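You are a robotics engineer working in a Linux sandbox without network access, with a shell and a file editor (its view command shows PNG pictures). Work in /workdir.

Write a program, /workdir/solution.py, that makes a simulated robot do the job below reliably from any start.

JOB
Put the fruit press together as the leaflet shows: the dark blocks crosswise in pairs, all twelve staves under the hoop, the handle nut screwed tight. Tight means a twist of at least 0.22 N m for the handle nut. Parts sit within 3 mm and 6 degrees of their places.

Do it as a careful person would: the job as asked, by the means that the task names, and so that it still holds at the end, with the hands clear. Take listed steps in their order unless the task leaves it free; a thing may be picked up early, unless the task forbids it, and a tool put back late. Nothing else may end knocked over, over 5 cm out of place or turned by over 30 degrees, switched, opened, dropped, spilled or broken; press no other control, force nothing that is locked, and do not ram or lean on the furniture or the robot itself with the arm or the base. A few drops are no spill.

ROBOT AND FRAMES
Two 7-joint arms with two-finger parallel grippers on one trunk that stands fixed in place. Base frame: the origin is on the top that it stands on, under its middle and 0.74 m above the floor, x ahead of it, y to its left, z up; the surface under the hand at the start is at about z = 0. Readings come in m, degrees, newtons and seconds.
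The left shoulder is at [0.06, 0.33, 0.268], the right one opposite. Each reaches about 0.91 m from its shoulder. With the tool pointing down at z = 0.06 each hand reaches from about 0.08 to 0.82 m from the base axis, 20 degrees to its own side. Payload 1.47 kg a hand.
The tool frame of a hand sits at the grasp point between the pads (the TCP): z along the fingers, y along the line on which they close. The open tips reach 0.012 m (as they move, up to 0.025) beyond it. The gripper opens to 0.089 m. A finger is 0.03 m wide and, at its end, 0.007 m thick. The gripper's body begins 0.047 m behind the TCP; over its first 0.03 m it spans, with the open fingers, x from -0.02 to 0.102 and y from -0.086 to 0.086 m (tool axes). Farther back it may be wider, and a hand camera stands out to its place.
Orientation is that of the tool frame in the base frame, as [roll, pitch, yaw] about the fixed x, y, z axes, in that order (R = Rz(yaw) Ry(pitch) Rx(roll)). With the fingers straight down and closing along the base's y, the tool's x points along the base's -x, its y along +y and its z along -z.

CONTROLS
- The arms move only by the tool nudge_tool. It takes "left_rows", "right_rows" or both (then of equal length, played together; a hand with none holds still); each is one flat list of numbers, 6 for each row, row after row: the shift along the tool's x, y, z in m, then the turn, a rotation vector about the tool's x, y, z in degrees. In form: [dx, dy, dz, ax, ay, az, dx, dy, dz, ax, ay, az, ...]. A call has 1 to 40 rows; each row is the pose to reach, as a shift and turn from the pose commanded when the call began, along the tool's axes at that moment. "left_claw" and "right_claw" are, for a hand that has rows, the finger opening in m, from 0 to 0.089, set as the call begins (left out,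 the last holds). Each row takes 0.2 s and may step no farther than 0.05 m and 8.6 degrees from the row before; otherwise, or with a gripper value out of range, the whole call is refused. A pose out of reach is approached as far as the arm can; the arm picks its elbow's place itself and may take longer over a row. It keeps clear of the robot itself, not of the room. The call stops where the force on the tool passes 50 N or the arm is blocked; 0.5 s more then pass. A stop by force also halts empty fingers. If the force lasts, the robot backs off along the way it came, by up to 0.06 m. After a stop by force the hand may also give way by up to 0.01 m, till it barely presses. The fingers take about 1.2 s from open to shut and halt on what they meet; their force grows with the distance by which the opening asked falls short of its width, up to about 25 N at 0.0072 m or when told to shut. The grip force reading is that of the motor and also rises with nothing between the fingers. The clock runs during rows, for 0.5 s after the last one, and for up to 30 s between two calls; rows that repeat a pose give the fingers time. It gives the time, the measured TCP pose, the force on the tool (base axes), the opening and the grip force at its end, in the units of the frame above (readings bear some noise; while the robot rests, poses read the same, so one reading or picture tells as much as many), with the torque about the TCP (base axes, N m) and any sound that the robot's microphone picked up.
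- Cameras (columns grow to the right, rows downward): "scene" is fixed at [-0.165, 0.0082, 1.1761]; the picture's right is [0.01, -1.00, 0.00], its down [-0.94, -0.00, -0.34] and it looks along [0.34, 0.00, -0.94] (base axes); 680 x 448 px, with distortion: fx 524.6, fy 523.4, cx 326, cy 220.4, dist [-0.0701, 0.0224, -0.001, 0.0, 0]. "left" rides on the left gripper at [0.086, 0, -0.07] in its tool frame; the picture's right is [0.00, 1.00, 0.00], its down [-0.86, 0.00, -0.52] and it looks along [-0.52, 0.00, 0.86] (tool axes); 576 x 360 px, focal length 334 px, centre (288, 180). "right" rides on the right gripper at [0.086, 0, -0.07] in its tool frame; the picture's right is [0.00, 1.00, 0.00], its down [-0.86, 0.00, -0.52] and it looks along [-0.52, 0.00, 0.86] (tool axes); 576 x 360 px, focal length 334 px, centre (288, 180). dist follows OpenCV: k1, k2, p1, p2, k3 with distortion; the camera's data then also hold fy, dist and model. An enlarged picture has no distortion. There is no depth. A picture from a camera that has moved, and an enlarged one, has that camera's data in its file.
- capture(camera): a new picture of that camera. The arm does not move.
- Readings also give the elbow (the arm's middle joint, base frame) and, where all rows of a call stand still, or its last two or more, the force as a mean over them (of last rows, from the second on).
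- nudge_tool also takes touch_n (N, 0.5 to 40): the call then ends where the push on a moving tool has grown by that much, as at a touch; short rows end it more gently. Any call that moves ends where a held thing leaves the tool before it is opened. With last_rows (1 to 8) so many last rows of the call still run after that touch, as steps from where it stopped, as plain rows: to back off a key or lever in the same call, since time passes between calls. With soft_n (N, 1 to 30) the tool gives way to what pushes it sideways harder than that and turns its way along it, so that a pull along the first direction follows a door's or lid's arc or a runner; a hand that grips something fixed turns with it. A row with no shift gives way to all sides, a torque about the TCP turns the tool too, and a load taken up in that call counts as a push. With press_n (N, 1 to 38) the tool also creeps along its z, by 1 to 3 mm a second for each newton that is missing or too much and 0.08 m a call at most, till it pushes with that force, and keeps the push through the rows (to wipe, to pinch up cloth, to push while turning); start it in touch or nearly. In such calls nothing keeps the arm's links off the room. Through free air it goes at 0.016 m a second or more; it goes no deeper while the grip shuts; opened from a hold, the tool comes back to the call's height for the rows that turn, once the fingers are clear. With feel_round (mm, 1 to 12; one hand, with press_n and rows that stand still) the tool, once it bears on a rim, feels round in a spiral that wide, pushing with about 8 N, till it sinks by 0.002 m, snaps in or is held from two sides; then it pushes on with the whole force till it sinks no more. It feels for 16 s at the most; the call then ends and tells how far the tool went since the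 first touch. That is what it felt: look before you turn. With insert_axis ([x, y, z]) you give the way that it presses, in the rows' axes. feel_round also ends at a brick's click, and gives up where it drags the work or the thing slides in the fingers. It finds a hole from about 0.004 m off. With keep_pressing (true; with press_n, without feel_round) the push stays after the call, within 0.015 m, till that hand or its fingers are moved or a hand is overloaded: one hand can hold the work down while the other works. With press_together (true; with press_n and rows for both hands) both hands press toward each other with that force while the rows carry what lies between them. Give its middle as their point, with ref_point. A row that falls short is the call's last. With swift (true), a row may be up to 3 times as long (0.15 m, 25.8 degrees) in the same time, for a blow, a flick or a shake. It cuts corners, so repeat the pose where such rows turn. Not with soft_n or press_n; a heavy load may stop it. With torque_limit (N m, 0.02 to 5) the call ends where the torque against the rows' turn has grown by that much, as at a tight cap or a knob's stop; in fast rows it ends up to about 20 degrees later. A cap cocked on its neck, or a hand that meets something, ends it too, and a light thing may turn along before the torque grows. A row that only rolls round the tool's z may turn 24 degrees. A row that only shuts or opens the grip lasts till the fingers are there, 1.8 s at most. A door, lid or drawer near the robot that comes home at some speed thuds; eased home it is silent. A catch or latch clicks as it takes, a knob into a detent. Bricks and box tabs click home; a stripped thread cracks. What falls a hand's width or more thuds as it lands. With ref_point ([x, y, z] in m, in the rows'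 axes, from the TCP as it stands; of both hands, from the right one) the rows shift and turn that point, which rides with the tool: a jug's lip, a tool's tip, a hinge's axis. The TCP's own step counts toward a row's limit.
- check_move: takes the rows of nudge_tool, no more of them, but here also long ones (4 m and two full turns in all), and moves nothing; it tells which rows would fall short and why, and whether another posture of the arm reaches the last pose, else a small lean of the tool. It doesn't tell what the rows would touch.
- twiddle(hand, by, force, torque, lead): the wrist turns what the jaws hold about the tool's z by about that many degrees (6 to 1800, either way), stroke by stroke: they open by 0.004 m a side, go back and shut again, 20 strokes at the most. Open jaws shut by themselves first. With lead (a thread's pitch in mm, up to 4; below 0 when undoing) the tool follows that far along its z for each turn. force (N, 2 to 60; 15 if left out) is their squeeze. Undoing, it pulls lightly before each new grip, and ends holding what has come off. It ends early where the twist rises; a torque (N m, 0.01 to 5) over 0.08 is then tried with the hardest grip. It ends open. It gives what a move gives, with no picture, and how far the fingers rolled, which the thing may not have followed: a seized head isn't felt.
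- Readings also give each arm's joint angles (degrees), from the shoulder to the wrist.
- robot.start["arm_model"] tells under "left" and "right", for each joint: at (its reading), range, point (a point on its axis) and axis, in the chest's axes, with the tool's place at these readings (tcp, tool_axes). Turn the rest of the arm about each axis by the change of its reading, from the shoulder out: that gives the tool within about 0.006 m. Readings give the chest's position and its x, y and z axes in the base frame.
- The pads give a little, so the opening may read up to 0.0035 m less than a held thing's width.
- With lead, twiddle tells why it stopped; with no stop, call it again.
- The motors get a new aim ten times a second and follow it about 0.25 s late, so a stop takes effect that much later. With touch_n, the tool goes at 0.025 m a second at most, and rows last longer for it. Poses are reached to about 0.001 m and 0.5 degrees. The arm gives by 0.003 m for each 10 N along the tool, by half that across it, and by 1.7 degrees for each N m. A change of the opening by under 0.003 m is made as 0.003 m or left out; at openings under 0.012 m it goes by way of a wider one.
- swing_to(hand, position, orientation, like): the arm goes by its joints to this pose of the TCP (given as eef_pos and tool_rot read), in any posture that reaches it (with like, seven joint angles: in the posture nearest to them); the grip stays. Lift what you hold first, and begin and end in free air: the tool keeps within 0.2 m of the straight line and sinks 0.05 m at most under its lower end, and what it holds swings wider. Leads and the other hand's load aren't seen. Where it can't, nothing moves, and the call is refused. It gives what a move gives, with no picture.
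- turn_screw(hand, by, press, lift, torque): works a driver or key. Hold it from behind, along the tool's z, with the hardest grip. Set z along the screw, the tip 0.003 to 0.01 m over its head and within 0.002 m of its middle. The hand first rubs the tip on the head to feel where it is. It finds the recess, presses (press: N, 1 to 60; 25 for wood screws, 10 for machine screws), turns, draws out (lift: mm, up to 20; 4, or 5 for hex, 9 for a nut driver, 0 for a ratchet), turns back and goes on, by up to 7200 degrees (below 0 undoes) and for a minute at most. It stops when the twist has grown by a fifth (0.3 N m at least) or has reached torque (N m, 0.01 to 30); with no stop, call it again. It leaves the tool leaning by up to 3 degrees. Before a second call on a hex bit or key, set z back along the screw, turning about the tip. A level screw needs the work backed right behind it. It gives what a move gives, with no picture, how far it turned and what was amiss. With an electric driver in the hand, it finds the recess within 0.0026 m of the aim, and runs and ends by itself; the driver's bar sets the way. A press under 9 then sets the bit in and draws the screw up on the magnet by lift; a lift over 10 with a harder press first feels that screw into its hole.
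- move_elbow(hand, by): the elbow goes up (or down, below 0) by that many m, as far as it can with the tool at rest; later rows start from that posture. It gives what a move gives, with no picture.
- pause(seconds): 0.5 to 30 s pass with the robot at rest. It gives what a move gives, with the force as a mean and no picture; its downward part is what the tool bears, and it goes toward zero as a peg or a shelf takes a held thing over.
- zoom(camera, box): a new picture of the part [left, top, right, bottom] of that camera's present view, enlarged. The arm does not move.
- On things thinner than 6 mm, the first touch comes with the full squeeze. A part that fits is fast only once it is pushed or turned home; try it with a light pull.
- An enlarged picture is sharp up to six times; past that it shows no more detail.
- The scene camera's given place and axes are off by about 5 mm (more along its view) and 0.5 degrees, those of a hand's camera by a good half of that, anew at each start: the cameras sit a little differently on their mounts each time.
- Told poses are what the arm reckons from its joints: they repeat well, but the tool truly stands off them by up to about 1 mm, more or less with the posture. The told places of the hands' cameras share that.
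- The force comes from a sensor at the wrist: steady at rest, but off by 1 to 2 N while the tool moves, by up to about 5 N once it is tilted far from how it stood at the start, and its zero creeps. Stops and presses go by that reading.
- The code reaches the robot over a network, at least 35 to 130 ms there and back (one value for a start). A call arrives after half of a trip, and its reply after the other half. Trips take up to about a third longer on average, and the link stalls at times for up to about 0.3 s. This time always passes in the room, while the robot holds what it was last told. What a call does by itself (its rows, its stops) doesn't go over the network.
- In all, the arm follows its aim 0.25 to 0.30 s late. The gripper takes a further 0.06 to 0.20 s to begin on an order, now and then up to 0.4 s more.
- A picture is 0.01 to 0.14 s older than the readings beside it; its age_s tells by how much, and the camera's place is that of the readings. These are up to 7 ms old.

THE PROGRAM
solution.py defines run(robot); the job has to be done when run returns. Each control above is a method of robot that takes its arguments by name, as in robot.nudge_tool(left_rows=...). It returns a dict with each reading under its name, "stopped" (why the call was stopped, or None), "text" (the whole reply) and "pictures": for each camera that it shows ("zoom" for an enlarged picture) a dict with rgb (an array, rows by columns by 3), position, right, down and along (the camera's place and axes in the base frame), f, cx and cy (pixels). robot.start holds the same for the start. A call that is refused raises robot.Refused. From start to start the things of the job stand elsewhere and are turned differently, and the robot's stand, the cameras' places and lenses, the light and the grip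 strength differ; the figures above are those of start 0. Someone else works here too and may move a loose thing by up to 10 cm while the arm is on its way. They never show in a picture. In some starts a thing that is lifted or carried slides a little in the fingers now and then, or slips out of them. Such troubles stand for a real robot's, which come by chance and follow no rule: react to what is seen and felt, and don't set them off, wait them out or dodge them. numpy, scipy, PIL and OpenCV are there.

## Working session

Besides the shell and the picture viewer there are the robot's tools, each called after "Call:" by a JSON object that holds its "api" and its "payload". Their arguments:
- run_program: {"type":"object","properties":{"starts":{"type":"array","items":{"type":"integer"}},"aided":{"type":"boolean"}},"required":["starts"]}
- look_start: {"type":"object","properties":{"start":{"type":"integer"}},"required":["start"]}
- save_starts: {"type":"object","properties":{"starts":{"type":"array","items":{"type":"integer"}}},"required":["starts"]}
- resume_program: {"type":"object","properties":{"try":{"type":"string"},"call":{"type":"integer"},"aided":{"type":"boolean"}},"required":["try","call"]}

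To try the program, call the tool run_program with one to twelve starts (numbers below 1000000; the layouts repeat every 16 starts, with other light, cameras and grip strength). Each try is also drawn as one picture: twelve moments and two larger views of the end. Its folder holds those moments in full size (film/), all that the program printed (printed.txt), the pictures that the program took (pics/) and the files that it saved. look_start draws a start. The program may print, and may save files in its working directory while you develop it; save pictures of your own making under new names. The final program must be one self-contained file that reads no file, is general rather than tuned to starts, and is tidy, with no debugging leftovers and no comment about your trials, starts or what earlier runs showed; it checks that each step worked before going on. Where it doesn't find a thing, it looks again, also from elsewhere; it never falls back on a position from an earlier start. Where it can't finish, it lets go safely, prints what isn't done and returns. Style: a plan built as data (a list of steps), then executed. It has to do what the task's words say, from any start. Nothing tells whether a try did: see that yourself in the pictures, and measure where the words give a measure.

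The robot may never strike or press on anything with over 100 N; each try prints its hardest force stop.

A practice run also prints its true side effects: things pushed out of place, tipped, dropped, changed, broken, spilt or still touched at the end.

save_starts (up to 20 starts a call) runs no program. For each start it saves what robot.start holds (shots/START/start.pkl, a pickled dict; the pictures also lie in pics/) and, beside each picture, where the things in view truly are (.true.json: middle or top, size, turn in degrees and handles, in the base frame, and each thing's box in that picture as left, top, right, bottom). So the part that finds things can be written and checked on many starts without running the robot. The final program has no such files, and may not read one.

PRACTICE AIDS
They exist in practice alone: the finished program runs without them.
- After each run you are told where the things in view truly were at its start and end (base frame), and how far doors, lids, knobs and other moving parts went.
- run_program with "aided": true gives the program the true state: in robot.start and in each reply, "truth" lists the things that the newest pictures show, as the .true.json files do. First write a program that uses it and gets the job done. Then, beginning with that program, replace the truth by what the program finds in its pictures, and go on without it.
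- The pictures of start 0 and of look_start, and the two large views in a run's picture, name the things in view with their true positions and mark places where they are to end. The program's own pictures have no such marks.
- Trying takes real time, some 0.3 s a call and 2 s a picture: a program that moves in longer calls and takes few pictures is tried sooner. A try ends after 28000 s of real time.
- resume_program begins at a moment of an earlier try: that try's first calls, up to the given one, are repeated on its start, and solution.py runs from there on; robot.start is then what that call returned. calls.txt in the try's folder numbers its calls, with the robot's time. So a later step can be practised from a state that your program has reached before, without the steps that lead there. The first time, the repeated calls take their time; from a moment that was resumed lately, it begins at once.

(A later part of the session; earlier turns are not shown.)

```bash
cd /workdir; wc -l src/*; cat src/40_rig*
```

```text
   271 src/10_geometry.py
    78 src/20_parts.py
   128 src/30_arm.py
   238 src/40_rig.py
   348 src/50_view.py
   338 src/60_room.py
   484 src/70_work.py
    44 src/80_plan.py
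  1929 total
# ---------------------------------------------------------------- moving

Route = namedtuple("Route", "cost hand poses posture")
Load = namedtuple("Load", "thing in_hand width")
ROOM_TO_SLIDE = 0.012


def link_up(start, goal, stops, free):
    """A way through some of the stops whose every leg is free, or None. It grows from both ends till they meet."""
    sides = [[start]], [[goal]]
    for stop in stops:
        links = []
        for side in sides:
            nearest = sorted(side[1:], key=lambda way: np.linalg.norm(way[-1] - stop))[:2]
            links.append(next((way + [stop] for way in side[:1] + nearest if free(way[-1], stop)), None))
            side.extend(filter(None, links[-1:]))
        if all(links):
            return links[0][1:] + links[1][-2::-1]
    return None


class Rig:
    """The robot, with what is known of the room around it."""

    def __init__(self, robot):
        self.robot, self.state = robot, robot.start
        chest = np.array(self.state["chest position"])
        self.arms = {hand: Arm(self.state["arm_model"][hand], chest, hand) for hand in HANDS}
        self.things = [Thing(CAMERA_POLE, np.eye(4))]
        self.load = dict.fromkeys(HANDS)
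        self.camera_error = {hand: np.eye(4) for hand in HANDS}
        self.table_colour = {}
        right = self.arms["right"]
        self.side_wall = min(-0.46, (right.balls(self.posture("right")[None])[..., 1] - right.radii).min() - 0.01)
        self.far_wall = 0.72
        self.ground = 0.0

    def command(self, control, **arguments):
        try:
            reply = getattr(self.robot, control)(**arguments)
        except self.robot.Refused as refusal:
            raise OutOfReach(f"{control} was refused: {refusal}") from refusal
        if "left_eef_pos" in reply:
            self.state = reply
        for hand, load in self.load.items():
            if load:
                load.thing.pose = self.pose(hand) @ load.in_hand
                if self.opening(hand) < load.width - 0.004 or "left the tool" in (reply.get("stopped") or ""):
                    self.load[hand] = None
                    raise Trouble(f"the {load.thing.shape.name} slipped out of the fingers")
        return reply

    def in_sight(self, *but):
        """The known things, standing or held, that can hide others."""
        held = [load.thing for load in self.load.values() if load]
        return [thing for thing in self.things + held if thing.shape is not UNSEEN and thing not in but]

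    def pose(self, hand):
        pose = shift(*self.state[hand + "_eef_pos"])
        pose[:3, :3] = Rotation.from_euler("xyz", self.state[hand + "_tool_rot"], degrees=True).as_matrix()
        return pose

    def posture(self, hand):
        return np.array(self.state[hand + "_joint angles"])

    def opening(self, hand):
        return float(np.clip(self.state[hand + "_opening"], 0, WIDE_OPEN))

    def force(self, hand):
        return np.array(self.state[hand + "_contact_force"])

    def other(self, hand):
        return HANDS[1 - HANDS.index(hand)]

    def body(self, hand, posture=None):
        """Centres and radii of the balls that fill an arm and its gripper, as they stand or in a posture."""
        arm, gripper = self.arms[hand], gripper_balls(self.opening(hand))
        postures = np.array([self.posture(hand) if posture is None else posture])
        centres = np.vstack([arm.balls(postures)[0], carry(arm.tool_poses(postures)[0], gripper[:, :3])])
        return centres, np.r_[arm.radii, gripper[:, 3]]

    def room_gaps(self, centres, radii, spare=()):
        """How far balls stay from the table, the walls and the known things."""
        gaps = np.min([centres[..., 2] - self.ground, centres[..., 1] - self.side_wall,
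                       self.far_wall - centres[..., 0]], axis=0) - radii
        for thing in self.things:
            if thing not in spare:
                gaps = np.minimum(gaps, thing.gaps(centres, radii))
        return gaps

    def hand_gap(self, pose, opening, spare=()):
        balls = gripper_balls(opening)
        return self.room_gaps(carry(pose, balls[:, :3]), balls[:, 3], spare).min()

    def clearance(self, hand, postures, with_hand=True, other_posture=None):
        """For each posture, the least gap between this arm and anything else."""
        def gaps_to(balls, sizes, others, other_sizes):
            return (np.linalg.norm(balls[:, :, None] - others[..., None, :, :], axis=-1)
                    - sizes[:, None] - other_sizes).min((1, 2))

        arm, load = self.arms[hand], self.load[hand]
        links, moving = arm.balls(postures), arm.ball_links >= 2
        tools = arm.tool_poses(postures)
        balls = gripper_balls(self.opening(hand))
        if not with_hand:
            balls = balls[balls[:, 3] > 0.015]
        elif load:
            balls = np.vstack([balls, np.insert(carry(load.in_hand, load.thing.shape.skin), 3, ROOM_TO_SLIDE, axis=1)])
        end = np.einsum("nij,kj->nki", tools[:, :3, :3], balls[:, :3]) + tools[:, None, :3, 3]
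        centres, radii = np.hstack([links[:, moving], end]), np.r_[arm.radii[moving], balls[:, 3]]
        count = len(radii) if with_hand else moving.sum()
        gaps = self.room_gaps(centres[:, :count], radii[:count], [load.thing] if load else []).min(1)
        wrist, trunk = arm.ball_links >= 5, arm.ball_links <= 2
        gaps = np.minimum(gaps, gaps_to(np.hstack([links[:, wrist], end]), np.r_[arm.radii[wrist], balls[:, 3]],
                                        links[:, trunk], arm.radii[trunk]))
        others, sizes = self.body(self.other(hand), other_posture)
        return np.minimum(gaps, gaps_to(centres, radii, others[sizes > 0.01], sizes[sizes > 0.01]) - 0.015)

    def route(self, hand, poses, other_posture=None):
        """The best posture at the first pose from which the arm can go on through the others."""
        arm = self.arms[hand]
        postures = arm.postures(poses[-1])
        costs = np.zeros(len(postures))
        for pose in reversed(poses):
            if len(postures):
                postures, reached = arm.solve(pose, postures)
                leeway, gap = arm.leeway(postures), self.clearance(hand, postures, False, other_posture)
                costs = np.maximum(costs, 0.01 * arm.swivel(postures) + 0.06 * np.maximum(20 - leeway, 0)
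                                   + 40 * np.maximum(0.05 - gap, 0) + 0.03 * np.maximum(25 - postures[:, 5], 0)
                                   + 0.01 * np.maximum(np.abs(postures[:, 2]) - 60, 0))
                good = reached & (leeway > 4) & (gap > 0.012)
                postures, costs = postures[good], costs[good]
        if not len(postures):
            return None
        change = np.abs(postures - self.posture(hand))
        costs += 0.003 * change[:, :6].max(1) + 0.001 * change[:, 6]
        return Route(costs.min(), hand, poses, postures[costs.argmin()])

    def way_to(self, hand, goal):
        """Postures between which the arm can swing freely from where it is to the goal."""
        arm, start = self.arms[hand], self.posture(hand)
        both = np.array([start, goal])
        ends = np.minimum(self.clearance(hand, both) - 0.004, 0.025)

        def free(*stops):
            path = np.vstack([spaced(one, other, 5) for one, other in zip(stops, stops[1:])])
            needed = np.minimum((ends + 0.0008 * np.linalg.norm(path[:, None] - both, axis=2)).min(1), 0.025)
            return all((self.clearance(hand, path[part::3]) > needed[part::3]).all() for part in range(min(3, len(path))))

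        if free(start, goal):
            return [goal]
        for height in (0.06, 0.12, 0.2):
            lifted = [arm.solve(raised(pose, height), [posture])[0][0] for pose, posture in zip(arm.tool_poses(both), both)]
            if arm.leeway(np.array(lifted)).min() > 3 and free(start, *lifted, goal):
                return [*lifted, goal]
        chance = np.random.default_rng(0)
        stops = start + (goal - start) * chance.uniform(-0.2, 1.2, (1500, 1)).clip(0, 1)
        stops += chance.normal(0, 1, stops.shape) * chance.choice((6, 15, 30), (len(stops), 1))
        stops = stops[(arm.leeway(stops) > 5) & (arm.tool_poses(stops)[:, 2, 2] < -0.3)]
        way = link_up(start, goal, (stop for stop in stops if self.clearance(hand, stop[None])[0] > 0.03), free)
        if way is None:
            raise OutOfReach(f"no free way for the {hand} arm")
        note("linked", np.round(way))
        return way

    def swing(self, hand, goal, pose=None):
        """Go by the joints, in pieces so short that the tool moves nearly straight. Tell whether the arm kept to them."""
        arm, start = self.arms[hand], self.posture(hand)
        first, *between, last = arm.tool_poses(np.linspace(start, goal, 5))
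        twist = twist_of(inverse(first) @ last)
        bulge, sway = np.max([apart(tool, first @ pose_of(twist * part / 4)) for part, tool in enumerate(between, 1)], axis=0)
        if bulge < 0.035 and sway < 4:
            target = last if pose is None else pose
            angles = Rotation.from_matrix(target[:3, :3]).as_euler("xyz", degrees=True)
            try:
                stopped = self.command("swing_to", hand=hand, position=target[:3, 3].tolist(),
                                       orientation=angles.tolist(), like=goal.tolist())["stopped"]
                if stopped:
                    raise Trouble(f"the {hand} arm was stopped: {stopped}")
                return np.abs(self.posture(hand) - goal)[3:].max() < 15
            except OutOfReach:
                note("refused", start.round(), goal.round())
                if np.abs(goal - start).max() < 30:
                    raise
        return self.swing(hand, (start + goal) / 2) and self.swing(hand, goal, pose)

    def travel(self, route):
        """Go to the first pose of a route. If the arm takes another posture on the way, go on from that one."""
        if route is None:
            raise OutOfReach("a place is out of reach")
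        for _ in range(3):
            *stops, goal = self.way_to(route.hand, route.posture)
            if all(self.swing(route.hand, stop) for stop in stops) and self.swing(route.hand, goal, route.poses[0]):
                return
            note("TROUBLE", "astray")
        raise OutOfReach(f"the {route.hand} arm does not take the posture")

    def slide(self, hand, pose, step=0.025, **options):
        """Move the tool straight to the pose, and tell why it stopped, if it did."""
        twist = twist_of(inverse(self.pose(hand)) @ pose)
        distance, angle = apart(self.pose(hand), pose)
        count = min(39, int(max(distance / step, angle / 6)) + 1)
        rows = [twist * min(1, row / count) for row in range(1, count + 2)]
        return self.command("nudge_tool", **{hand + "_rows": np.ravel(rows).tolist()}, **options)["stopped"]

    def glide(self, hand, pose, **options):
        """Slide where nothing should be in the way."""
        stopped = self.slide(hand, pose, **options)
        if stopped:
            raise Trouble(f"the {hand} hand met something: {stopped}")

    def settle(self, hand, pose):
        """Glide to the pose and take out what error is left."""
        for _ in range(3):
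            self.glide(hand, pose)
            distance, angle = apart(self.pose(hand), pose)
            if distance < 0.0005 and angle < 0.3:
                break

    def claw(self, hand, opening):
        """Set the fingers and give the opening that they reach."""
        self.command("nudge_tool", **{hand + "_rows": [0.0] * 12, hand + "_claw": min(float(opening), WIDE_OPEN)})
        return self.opening(hand)

    def picture(self, hand, middle=None, radius=None):
        """A view from a hand's camera, enlarged about a ball if one is given."""
        plain = self.robot.start["pictures"][hand]
        height, width = plain["rgb"].shape[:2]
        if middle is not None:
            x, y, depth = carry(inverse(self.pose(hand) @ CAMERA_MOUNT @ self.camera_error[hand]), middle)
            half = max(plain["f"] * radius / max(depth, 0.01) * np.hypot(1, y / depth), height / 8) / height * np.array([width, height])
            if half[1] < 0.45 * height:
                centre = np.clip(plain["f"] * np.array([x, y]) / depth + (plain["cx"], plain["cy"]), half, (width, height) - half)
                reply = self.command("zoom", camera=hand, box=np.r_[centre - half, centre + half].round().tolist())
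                return View(self, hand, reply["pictures"]["zoom"])
        return View(self, hand, self.command("capture", camera=hand)["pictures"][hand])
```

```bash
cd /workdir; cat src/30_arm*; cat src/10_geo*; cat src/20_parts*
```

```text
# ---------------------------------------------------------------- arms and grippers

WIDE_OPEN = 0.089
CAMERA_TILT = 31.05
CAMERA_MOUNT = shift(0.086, 0, -0.07) @ turn(y=-CAMERA_TILT) @ turn(z=90)
# Capsules of the right arm when it stands straight, from the shoulder: link, one end, other end, radius.
LINKS = [
    (0, (0, 0, -0.268), (0, 0, 0), 0.055),
    (1, (0, 0, 0), (0, 0.08, 0), 0.05),
    (2, (0, 0.085, 0), (0, 0.085, 0.11), 0.045),
    (2, (0, 0.08, 0.11), (0, 0, 0.11), 0.052),
    (2, (0, 0, 0.11), (0, 0, 0.2), 0.05),
    (3, (0, 0, 0.2), (0.0525, 0.015, 0.293), 0.052),
    (3, (0.0525, 0.015, 0.293), (0.0525, -0.075, 0.293), 0.047),
    (4, (0.0525, -0.08, 0.293), (-0.025, -0.08, 0.375), 0.045),
    (4, (-0.025, -0.075, 0.375), (-0.025, 0, 0.375), 0.047),
    (4, (-0.025, 0, 0.375), (-0.025, 0, 0.5), 0.045),
    (5, (-0.025, 0, 0.5), (-0.025, -0.065, 0.59), 0.035),
    (5, (-0.025, -0.06, 0.6355), (-0.025, 0.01, 0.6355), 0.043),
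    (6, (-0.025, 0, 0.6355), (-0.101, 0, 0.62), 0.046),
    (6, (-0.101, 0, 0.61), (-0.101, 0, 0.72), 0.044)]


def tip_reach(opening):
    """How far the finger tips stand beyond the TCP."""
    return np.sqrt(0.055 ** 2 - (opening / 2 - 0.008) ** 2) - 0.030


def finger_shape(opening):
    tip, half = tip_reach(opening), opening / 2
    return Shape("fingers", 360, [solid for side in (-1, 1) for solid in (
        box(about(0.032), (side * half, side * (half + 0.007)), (tip - 0.042, tip)),
        box(about(0.022), (side * half, side * (half + 0.014)), (tip - 0.05, tip - 0.0125)))])


def gripper_balls(opening):
    """Balls (x, y, z, radius) in the tool frame that fill the gripper and its camera."""
    tip, half = tip_reach(opening), opening / 2
    corner = [np.interp(opening, (0.009, 0.022, 0.05, 0.089), values)
              for values in ((0.046, 0.052, 0.064, 0.076), (-0.049, -0.050, -0.057, -0.071))]
    side = [(x, half + 0.0035, tip - 0.003 - back, 0.0035)
            for x in np.linspace(-0.013, 0.013, 5) for back in (0, 0.009, 0.018, 0.03)]
    side += [(x, half + 0.007, tip - back, 0.0065) for x in (-0.004, 0.004) for back in (0.018, 0.028, 0.038)]
    side += [(0, y, z, 0.011) for y, z in np.linspace((half + 0.008, tip - 0.047), corner, 4)]
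    side += [(x, y, -0.053, 0.007) for x in (-0.016, 0.016) for y in (0.005, 0.018, 0.031, 0.044)]
    side += [(0, 0.029, -0.072, 0.025), (0, 0.022, -0.103, 0.032), (0, 0.012, -0.14, 0.04)]
    middle = [(0.084, 0, -0.086, 0.019), (0.099, 0, -0.078, 0.018), (0.045, 0, -0.117, 0.016),
              (0.064, 0, -0.103, 0.016), (-0.042, 0, -0.10, 0.026)]
    return np.vstack([side, np.array(side) * (1, -1, 1, 1), middle])


class Arm:
    """Kinematics of one arm. Every method takes and gives many postures at once."""

    def __init__(self, model, chest, hand):
        self.at, self.range = np.array(model["at"]), np.array(model["range"])
        self.axes, self.points = unit(np.array(model["axis"])), np.array(model["point"]) + chest
        self.shoulder = self.points[0]
        self.mirror = -1 if hand == "left" else 1
        self.tool = shift(*(np.array(model["tcp"]) + chest))
        self.tool[:3, :3] = Rotation.from_matrix(np.transpose(model["tool_axes"])).as_matrix()
        straight = self.links(np.zeros((1, 7)))[0]
        balls = [(link, carry(inverse(straight[link]), centre * (1, self.mirror, 1) + self.shoulder), radius)
                 for link, one, other, radius in LINKS for centre in spaced(one, other, 0.04)]
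        self.ball_links, self.ball_centres, self.radii = map(np.array, zip(*balls))

    def links(self, postures):
        poses = np.tile(np.eye(4), (len(postures), 8, 1, 1))
        for joint, (axis, point) in enumerate(zip(self.axes, self.points)):
            angle = np.radians(postures[:, joint] - self.at[joint])[:, None, None]
            cross = np.cross(np.eye(3), axis)
            step = poses[:, joint + 1]
            step[:, :3, :3] += np.sin(angle) * cross + (1 - np.cos(angle)) * (cross @ cross)
            step[:, :3, 3] = point - step[:, :3, :3] @ point
            poses[:, joint + 1] = poses[:, joint] @ step
        return poses

    def tool_poses(self, postures):
        return self.links(postures)[:, 7] @ self.tool

    def balls(self, postures):
        poses = self.links(postures)[:, self.ball_links]
        return np.einsum("nkij,kj->nki", poses[..., :3, :3], self.ball_centres) + poses[..., :3, 3]

    def joints(self, links):
        """Points on the joints' axes, and these axes."""
        turned = links[:, :7, :3, :3]
        return (np.einsum("nkij,kj->nki", turned, self.points) + links[:, :7, :3, 3],
                np.einsum("nkij,kj->nki", turned, self.axes))

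    def solve(self, pose, postures, rounds=8, locked=()):
        """The postures moved till the tool is at the pose, and which of them got there."""
        postures = np.array(postures, float)
        for _ in range(rounds):
            links = self.links(postures)
            tool = links[:, 7] @ self.tool
            points, axes = self.joints(links)
            jacobian = np.concatenate([np.cross(axes, tool[:, None, :3, 3] - points), 0.3 * axes], 2)
            jacobian[:, list(locked)] = 0
            twist = Rotation.from_matrix(pose[:3, :3] @ tool[:, :3, :3].transpose(0, 2, 1)).as_rotvec()
            error = np.concatenate([pose[:3, 3] - tool[:, :3, 3], 0.3 * twist], 1)
            normal = jacobian.transpose(0, 2, 1) @ jacobian + 1e-4 * np.eye(6)
            step = (jacobian @ np.linalg.solve(normal, error[..., None]))[..., 0]
            postures += np.degrees(step / np.maximum(1, 2 * np.abs(step).max(1, keepdims=True)))
        return postures, np.linalg.norm(error, axis=1) < 5e-4

    def postures(self, pose):
        """Postures that reach the pose, spread over the elbow's circle."""
        x, y, _ = pose[:3, 3] - self.shoulder
        bearing = self.mirror * np.degrees(np.arctan2(y, x))
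        seeds = [(bearing - roll, pitch, roll, 110, 0, 80, 0) for roll in range(-135, 136, 15) for pitch in (-30, 20)]
        postures, reached = self.solve(pose, seeds, 25, locked=[2])
        postures = (postures + 180) % 360 - 180
        return postures[reached & (self.leeway(postures) > 0)]

    def leeway(self, postures):
        """How far the joints stay from their limits, and the elbow from being straight."""
        limits = np.minimum(postures - self.range[:, 0], self.range[:, 1] - postures).min(1)
        return np.minimum(limits, postures[:, 3] - 25)

    def swivel(self, postures):
        """How far the elbow is turned away from its highest place."""
        points, _ = self.joints(self.links(postures))
        line = unit(points[:, 5] - self.shoulder)
        elbow, up = unit(np.cross(line, points[:, 3] - self.shoulder)), unit(np.cross(line, (0, 0, 1)))
        return np.degrees(np.arccos(np.clip((elbow * up).sum(1), -1, 1)))


"""Put the fruit press together with two arms and their hand cameras.

Lengths are in metres, angles in degrees, poses are 4 x 4 matrices in the base frame.
The job is the list that build_plan() returns; run() carries it out step by step.
"""
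from collections import Counter, namedtuple
from functools import cached_property
from itertools import product

import cv2
import numpy as np
from scipy.spatial.transform import Rotation

HANDS = ("left", "right")


class Trouble(Exception):
    """A move or a check did not turn out as it should."""


class OutOfReach(Trouble):
    """A move was not begun, as the arm can't make it."""


class Hopeless(Trouble):
    """Trying again would not help: a thing shows nowhere, or no hand can get at it."""


# ---------------------------------------------------------------- poses

def shift(x=0.0, y=0.0, z=0.0):
    pose = np.eye(4)
    pose[:3, 3] = x, y, z
    return pose


def turn(x=0.0, y=0.0, z=0.0):
    """The pose turned by a rotation vector."""
    pose = np.eye(4)
    pose[:3, :3] = cv2.Rodrigues(np.radians([x, y, z]))[0]
    return pose


def inverse(pose):
    return np.linalg.inv(pose)


def carry(pose, points):
    return points @ pose[:3, :3].T + pose[:3, 3]


def twist_of(pose):
    """Shift and rotation vector of a pose, as six numbers."""
    return np.r_[pose[:3, 3], Rotation.from_matrix(pose[:3, :3]).as_rotvec(degrees=True)]


def pose_of(twist):
    return shift(*twist[:3]) @ turn(*twist[3:])


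def apart(one, other):
    """Distance and angle between two poses."""
    twist = twist_of(inverse(one) @ other)
    return np.linalg.norm(twist[:3]), np.linalg.norm(twist[3:])


def heading_of(pose):
    return np.degrees(np.arctan2(pose[1, 0], pose[0, 0]))


def tilt_of(pose):
    return np.degrees(np.arccos(np.clip(pose[2, 2], -1, 1)))


def levelled(pose, height=0.0):
    return shift(*pose[:2, 3], height) @ turn(z=heading_of(pose))


def raised(pose, height):
    return shift(z=height) @ pose


def unit(vectors):
    return vectors / np.maximum(np.linalg.norm(vectors, axis=-1, keepdims=True), 1e-12)


def spaced(start, end, step):
    return np.linspace(start, end, int(np.linalg.norm(np.subtract(end, start)) / step) + 2)


def pointing_down(heading=0.0, lean=0.0, bank=0.0):
    """Tool orientation: the camera looks towards heading, the wrist leans that way, then aside."""
    return turn(z=heading) @ turn(y=lean) @ turn(x=bank) @ turn(y=180)


# ---------------------------------------------------------------- solids

class Solid:
    """A box, or a tube along its z, that knows distances, lines of sight and its own edges."""

    def __init__(self, pose, half, colour, bore=None, drawn=True, rounding=0.0):
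        self.pose, self.back, self.half = pose, inverse(pose), np.array(half, float)
        self.colour, self.bore, self.drawn, self.rounding = colour, bore, drawn, rounding

    def distance(self, points):
        local = carry(self.back, points)
        over = np.abs(local) - self.half
        if self.bore is not None:
            radius = np.hypot(local[..., 0], local[..., 1])
            over[..., 0] = np.maximum(radius - self.half[0], self.bore - radius if self.bore else -1)
            over[..., 1] = -1
        return np.linalg.norm(np.maximum(over, 0), axis=-1) + np.minimum(over.max(-1), 0)

    def hides(self, eye, points, grow):
        """Which of the points the solid, made larger by grow, hides from the eye."""
        start = carry(self.back, eye)
        way = carry(self.back, points) - start
        way[np.abs(way) < 1e-9] = 1e-9
        half = self.half + grow - 0.5 * self.rounding
        one, other = (-half - start) / way, (half - start) / way
        enter = np.maximum(np.minimum(one, other).max(1), 0)
        leave = np.minimum(np.maximum(one, other).min(1), 1)
        if self.bore is None:
            return enter < leave

        def within(radius):
            square = (way[:, :2] ** 2).sum(1)
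            middle = -(way[:, :2] @ start[:2]) / square
            span = np.sqrt(np.maximum(middle ** 2 - (start[:2] @ start[:2] - radius ** 2) / square, 0))
            return middle - span, middle + span

        first, last = within(half[0])
        enter, leave = np.maximum(enter, first), np.minimum(leave, last)
        first, last = within(max(self.bore - grow, 0) if self.bore else 0)
        return (enter < leave) & ((enter < first) | (leave > last))

    def edges(self, eye, step):
        """Points along the edges and the outline as seen from the eye, with their directions."""
        eye, inner, axes, pieces = carry(self.back, eye), self.half - self.rounding, np.eye(3), []

        def line(middle, axis, *normals):
            count = max(1, int(2 * inner[axis] / step))
            points = middle + np.outer(((np.arange(count) + 0.5) / count * 2 - 1) * inner[axis], axes[axis])
            pieces.append(np.broadcast_arrays(points, axes[axis], *normals))

        if self.bore is None:
            for axis, one, other in product(range(3), (-1, 1), (-1, 1)):
                normals = one * axes[axis - 1], other * axes[axis - 2]
                line(sum(normals) * inner, axis, *normals)
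        else:
            for radius, side in ((inner[0], 1), (self.bore + self.rounding, -1))[:1 + bool(self.bore)]:
                angle = np.linspace(0, 2 * np.pi, max(12, int(2 * np.pi * radius / step)), endpoint=False)
                out = np.c_[np.cos(angle), np.sin(angle), 0 * angle]
                for up in (-axes[2], axes[2]):
                    pieces.append(np.broadcast_arrays(radius * out + up * inner, np.cross(axes[2], out), side * out, up))
            distance = np.hypot(*eye[:2])
            for side in (-1, 1) if distance > 2 * self.half[0] else ():
                angle = np.arctan2(eye[1], eye[0]) + side * np.arccos(self.half[0] / distance)
                out = np.array([np.cos(angle), np.sin(angle), 0])
                line(inner[0] * out, 2, out + unit(eye), out - unit(eye))
        points, directions, one, other = map(np.vstack, zip(*pieces))
        faces_seen = np.sum([((eye - points) * normal).sum(1) > 0 for normal in (one, other)], axis=0)
        across = np.cross(directions, eye - points)
        across *= np.sign((across * (one + other)).sum(1, keepdims=True))
        points += self.rounding * unit(np.where(faces_seen[:, None] == 2, one + other, across))
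        return carry(self.pose, points[faces_seen > 0]), directions[faces_seen > 0] @ self.pose[:3, :3].T

    def skin(self, step):
        """Points spread over the surface."""
        grid = np.stack(np.meshgrid(*[spaced(-half, half, step) for half in self.half]), -1).reshape(-1, 3)
        if self.bore is None:
            return carry(self.pose, grid[np.isclose(np.abs(grid), self.half).any(1)])
        rings = []
        for z in spaced(-self.half[2], self.half[2], step):
            for radius in spaced(self.bore, self.half[0], step):
                if np.isclose(abs(z), self.half[2]) or np.isclose(radius, self.half[0]):
                    angle = np.linspace(0, 2 * np.pi, int(2 * np.pi * radius / step) + 1, endpoint=False)
                    rings.append(np.c_[radius * np.cos(angle), radius * np.sin(angle), 0 * angle + z])
        return carry(self.pose, np.vstack(rings))

    def core(self):
        """Points well inside, which show the solid's colour."""
        bore = self.bore and self.bore + 0.004
        return Solid(self.pose, np.maximum(self.half - 0.004, 0), None, bore).skin(0.012)

    def moved(self, pose):
        return Solid(pose @ self.pose, self.half, self.colour, self.bore, self.drawn, self.rounding)


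def box(x, y, z, colour=None, pose=np.eye(4), drawn=True, rounding=0.0):
    """A box over the ranges x, y and z of a frame."""
    low, high = np.transpose([x, y, z])
    return Solid(pose @ shift(*(low + high) / 2), np.abs(high - low) / 2, colour, None, drawn, rounding)


def tube(bore, radius, z, colour=None, pose=np.eye(4), drawn=True, rounding=0.0):
    return Solid(pose @ shift(z=np.mean(z)), (radius, radius, (z[1] - z[0]) / 2), colour, bore, drawn, rounding)


def about(size, middle=0.0):
    return middle - size / 2, middle + size / 2


class Shape:
    """A kind of thing. Its frame lies at the middle of its underside; period is its symmetry about z."""

    def __init__(self, name, period, solids):
        self.name, self.period, self.solids = name, period, solids
        self.reversible = len(solids) == 1
        self.skin = np.vstack([solid.skin(0.012) for solid in solids])
        self.middle = (self.skin.min(0) + self.skin.max(0)) / 2
        self.radius = np.linalg.norm(self.skin - self.middle, axis=1).max()
        self.inside = np.vstack([solid.core() for solid in solids])
        self.cores = {colour: np.vstack([solid.core() for solid in solids if solid.colour == colour])
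                      for colour in dict.fromkeys(solid.colour for solid in solids if solid.colour)}


class Thing:
    def __init__(self, shape, pose):
        self.shape, self.pose = shape, pose

    @property
    def middle(self):
        return carry(self.pose, self.shape.middle)

    @property
    def skin(self):
        return carry(self.pose, self.shape.skin)

    def gaps(self, centres, radii):
        """How far balls stay from the thing; a rough figure for those that are far from it."""
        gaps = np.linalg.norm(centres - self.middle, axis=-1) - radii - self.shape.radius
        near = gaps < 0.06
        if near.any():
            local = carry(inverse(self.pose), centres[near])
            distance = np.min([solid.distance(local) for solid in self.shape.solids], axis=0)
            gaps[near] = distance - np.broadcast_to(radii, gaps.shape)[near]
        return gaps

    def hides(self, eye, points, grow):
        ways = points - eye
        nearest = np.clip(ways @ (self.middle - eye) / (ways ** 2).sum(1), 0, 1)
        hidden = np.linalg.norm(eye + ways * nearest[:, None] - self.middle, axis=1) < self.shape.radius + 0.005
        if hidden.any():
            back = inverse(self.pose)
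            local_eye, local = carry(back, eye), carry(back, points[hidden])
            hidden[hidden] = np.any([solid.hides(local_eye, local, grow) for solid in self.shape.solids], axis=0)
        return hidden


def alike(shape, pose, step=30):
    """The poses in which a shape looks the same as in this one."""
    ways_up = [pose, pose @ shift(z=2 * shape.middle[2]) @ turn(y=180)][:1 + shape.reversible]
    return [way @ turn(z=angle) for way in ways_up for angle in range(0, 360, shape.period or step)]


def joined(things):
    """Things that move together as one, in the frame of the first."""
    if len(things) == 1:
        return things[0]
    first = things[0]
    solids = [solid.moved(inverse(first.pose) @ thing.pose) for thing in things for solid in thing.shape.solids]
    return Thing(Shape(first.shape.name, 360, solids), first.pose)


def round_parts(shape):
    """A shape that is known by the edges of its tubes alone, whichever way it is turned."""
    return Shape(shape.name, 0, [Solid(solid.pose, solid.half, None, solid.bore, solid.drawn and solid.bore is not None)
                                 for solid in shape.solids])


# ---------------------------------------------------------------- the parts of the press

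FLOOR = 0.030
SPINDLE_TOP = 0.135
SLOT_RADIUS = 0.067
DISC_THICKNESS = 0.016
BLOCK_HEIGHT = 0.026
BLOCK_OFFSET = 0.029
COLLAR_HEIGHT = 0.020
RIB_TOP = 0.0435
HOOP_DEPTH = 0.015
THREAD_START = 0.129
THREAD_PITCH = 0.002
STAVE_LENGTH = 0.100
BEVEL = 0.0015
HUB_RADIUS = 0.015
HUB_HEIGHT = 0.044
BAR_HEIGHT = 0.034
ALONG_X = turn(y=90)
ALONG_BAR = shift(z=BAR_HEIGHT) @ turn(x=90)

SPOUT = Shape("spout", 360, [tube(0, 0.007, (0.098, 0.120), pose=shift(z=0.022) @ ALONG_X)])
SPINDLE = Shape("spindle", 0, [
    tube(0, 0.007, (FLOOR, SPINDLE_TOP - 0.002)),
    tube(0, 0.0052, (SPINDLE_TOP - 0.0005, SPINDLE_TOP))])
PAN = Shape("pan", 30, [
    tube(0.099, 0.103, (0.044, 0.045)),
    tube(0.093, 0.093, (FLOOR, FLOOR)),
    tube(0, 0.098, (0.018, FLOOR - 0.0005), "red", drawn=False),
    tube(0.097, 0.101, (FLOOR, 0.044), drawn=False),
    tube(0, 0.06, (0, 0.018), drawn=False),
    *SPINDLE.solids,
    *[box(ribs, about(0.022), (FLOOR, RIB_TOP), pose=turn(z=angle))
      for angle in range(0, 360, 30) for ribs in ((0.0573, 0.0617), (0.0723, 0.0764))]])
DISC = Shape("disc", 0, [
    tube(0.0079, 0.055, (0, DISC_THICKNESS), "oak"),
    tube(0.0079, 0.014, (DISC_THICKNESS, 0.030))])
BLOCK = Shape("block", 180, [box(about(0.022), about(0.074), (0, BLOCK_HEIGHT), "dark", rounding=0.0017)])
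COLLAR = Shape("collar", 0, [tube(0.008, 0.029, (0, 0.010), "red"), tube(0.008, 0.015, (0.010, COLLAR_HEIGHT), "red")])
STAVE = Shape("stave", 180, [box(about(0.010), about(0.028), (BEVEL, STAVE_LENGTH - BEVEL), "oak")])
HOOP = Shape("hoop", 0, [
    tube(0.061, 0.079, (0.0175, 0.018), "steel"),
    tube(0.076, 0.079, (0, 0.0175), drawn=False),
    tube(0.079, 0.079, (0, 0))])
NUT = Shape("nut", 180, [
    tube(0, HUB_RADIUS, (0, 0.022), "black"),
    tube(0, HUB_RADIUS, (0.0185, HUB_HEIGHT), "black", rounding=0.0025),
    tube(0, 0.005, about(0.084), "steel", ALONG_BAR),
    *[tube(0, 0.0065, about(0.0115, end), "steel", ALONG_BAR, rounding=0.001) for end in (-0.04725, 0.04725)]])
RACK = Shape("rack", 180, [box(about(0.096), about(0.152), (0, 0.018), "oak")])
RACK_PLACES = [shift(x, y, 0.006) for x in (-0.028, 0.028) for y in (-0.05, 0, 0.05)]
FULL_RACK = Shape("rack", 180, RACK.solids + [STAVE.solids[0].moved(place) for place in RACK_PLACES])
LEAFLET = Shape("leaflet", 360, [
    box((0, 0.001), about(0.43), (0, 0.30), pose=turn(y=30)),
    *[box((0.005 + 0.577 * z, 0.16), about(0.425), (0, z), drawn=False) for z in (0.05, 0.1, 0.15, 0.2, 0.25)]])
UNSEEN = Shape("unseen", 360, [box((0.44, 0.75), about(1.2), (0, 0.14)), box((0.5, 0.75), about(1.2), (0, 0.22)),
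                               box((0.56, 0.75), about(1.2), (0, 0.29))])
CAMERA_POLE = Shape("pole", 360, [
    tube(0, 0.05, (0, 0.08)),
    box((-0.12, 0.07), about(0.06), (0.07, 0.115)),
    tube(0, 0.025, (0, 0.52), pose=shift(-0.03, 0, 0.1) @ turn(y=-12.4)),
    box((-0.22, -0.02), about(0.18), (0.54, 0.72))])


def laid(shape, way):
    """The pose of a shape that is turned in some way and lies on the table at the origin."""
    return shift(*-carry(way, shape.middle)[:2], -carry(way, shape.skin)[:, 2].min()) @ way


# How a part may rest on the table, first of all as it is laid out.
RESTS = {
    BLOCK: [np.eye(4), laid(BLOCK, ALONG_X)],
    COLLAR: [np.eye(4), laid(COLLAR, ALONG_X), laid(COLLAR, turn(y=180))],
    STAVE: [np.eye(4), laid(STAVE, ALONG_X), laid(STAVE, ALONG_X @ turn(z=90))],
    HOOP: [np.eye(4), shift(z=0.018), *[laid(HOOP, turn(y=tilt)) for tilt in (9, 20)]],
    NUT: [laid(NUT, ALONG_X), np.eye(4), laid(NUT, turn(y=180))]}
```

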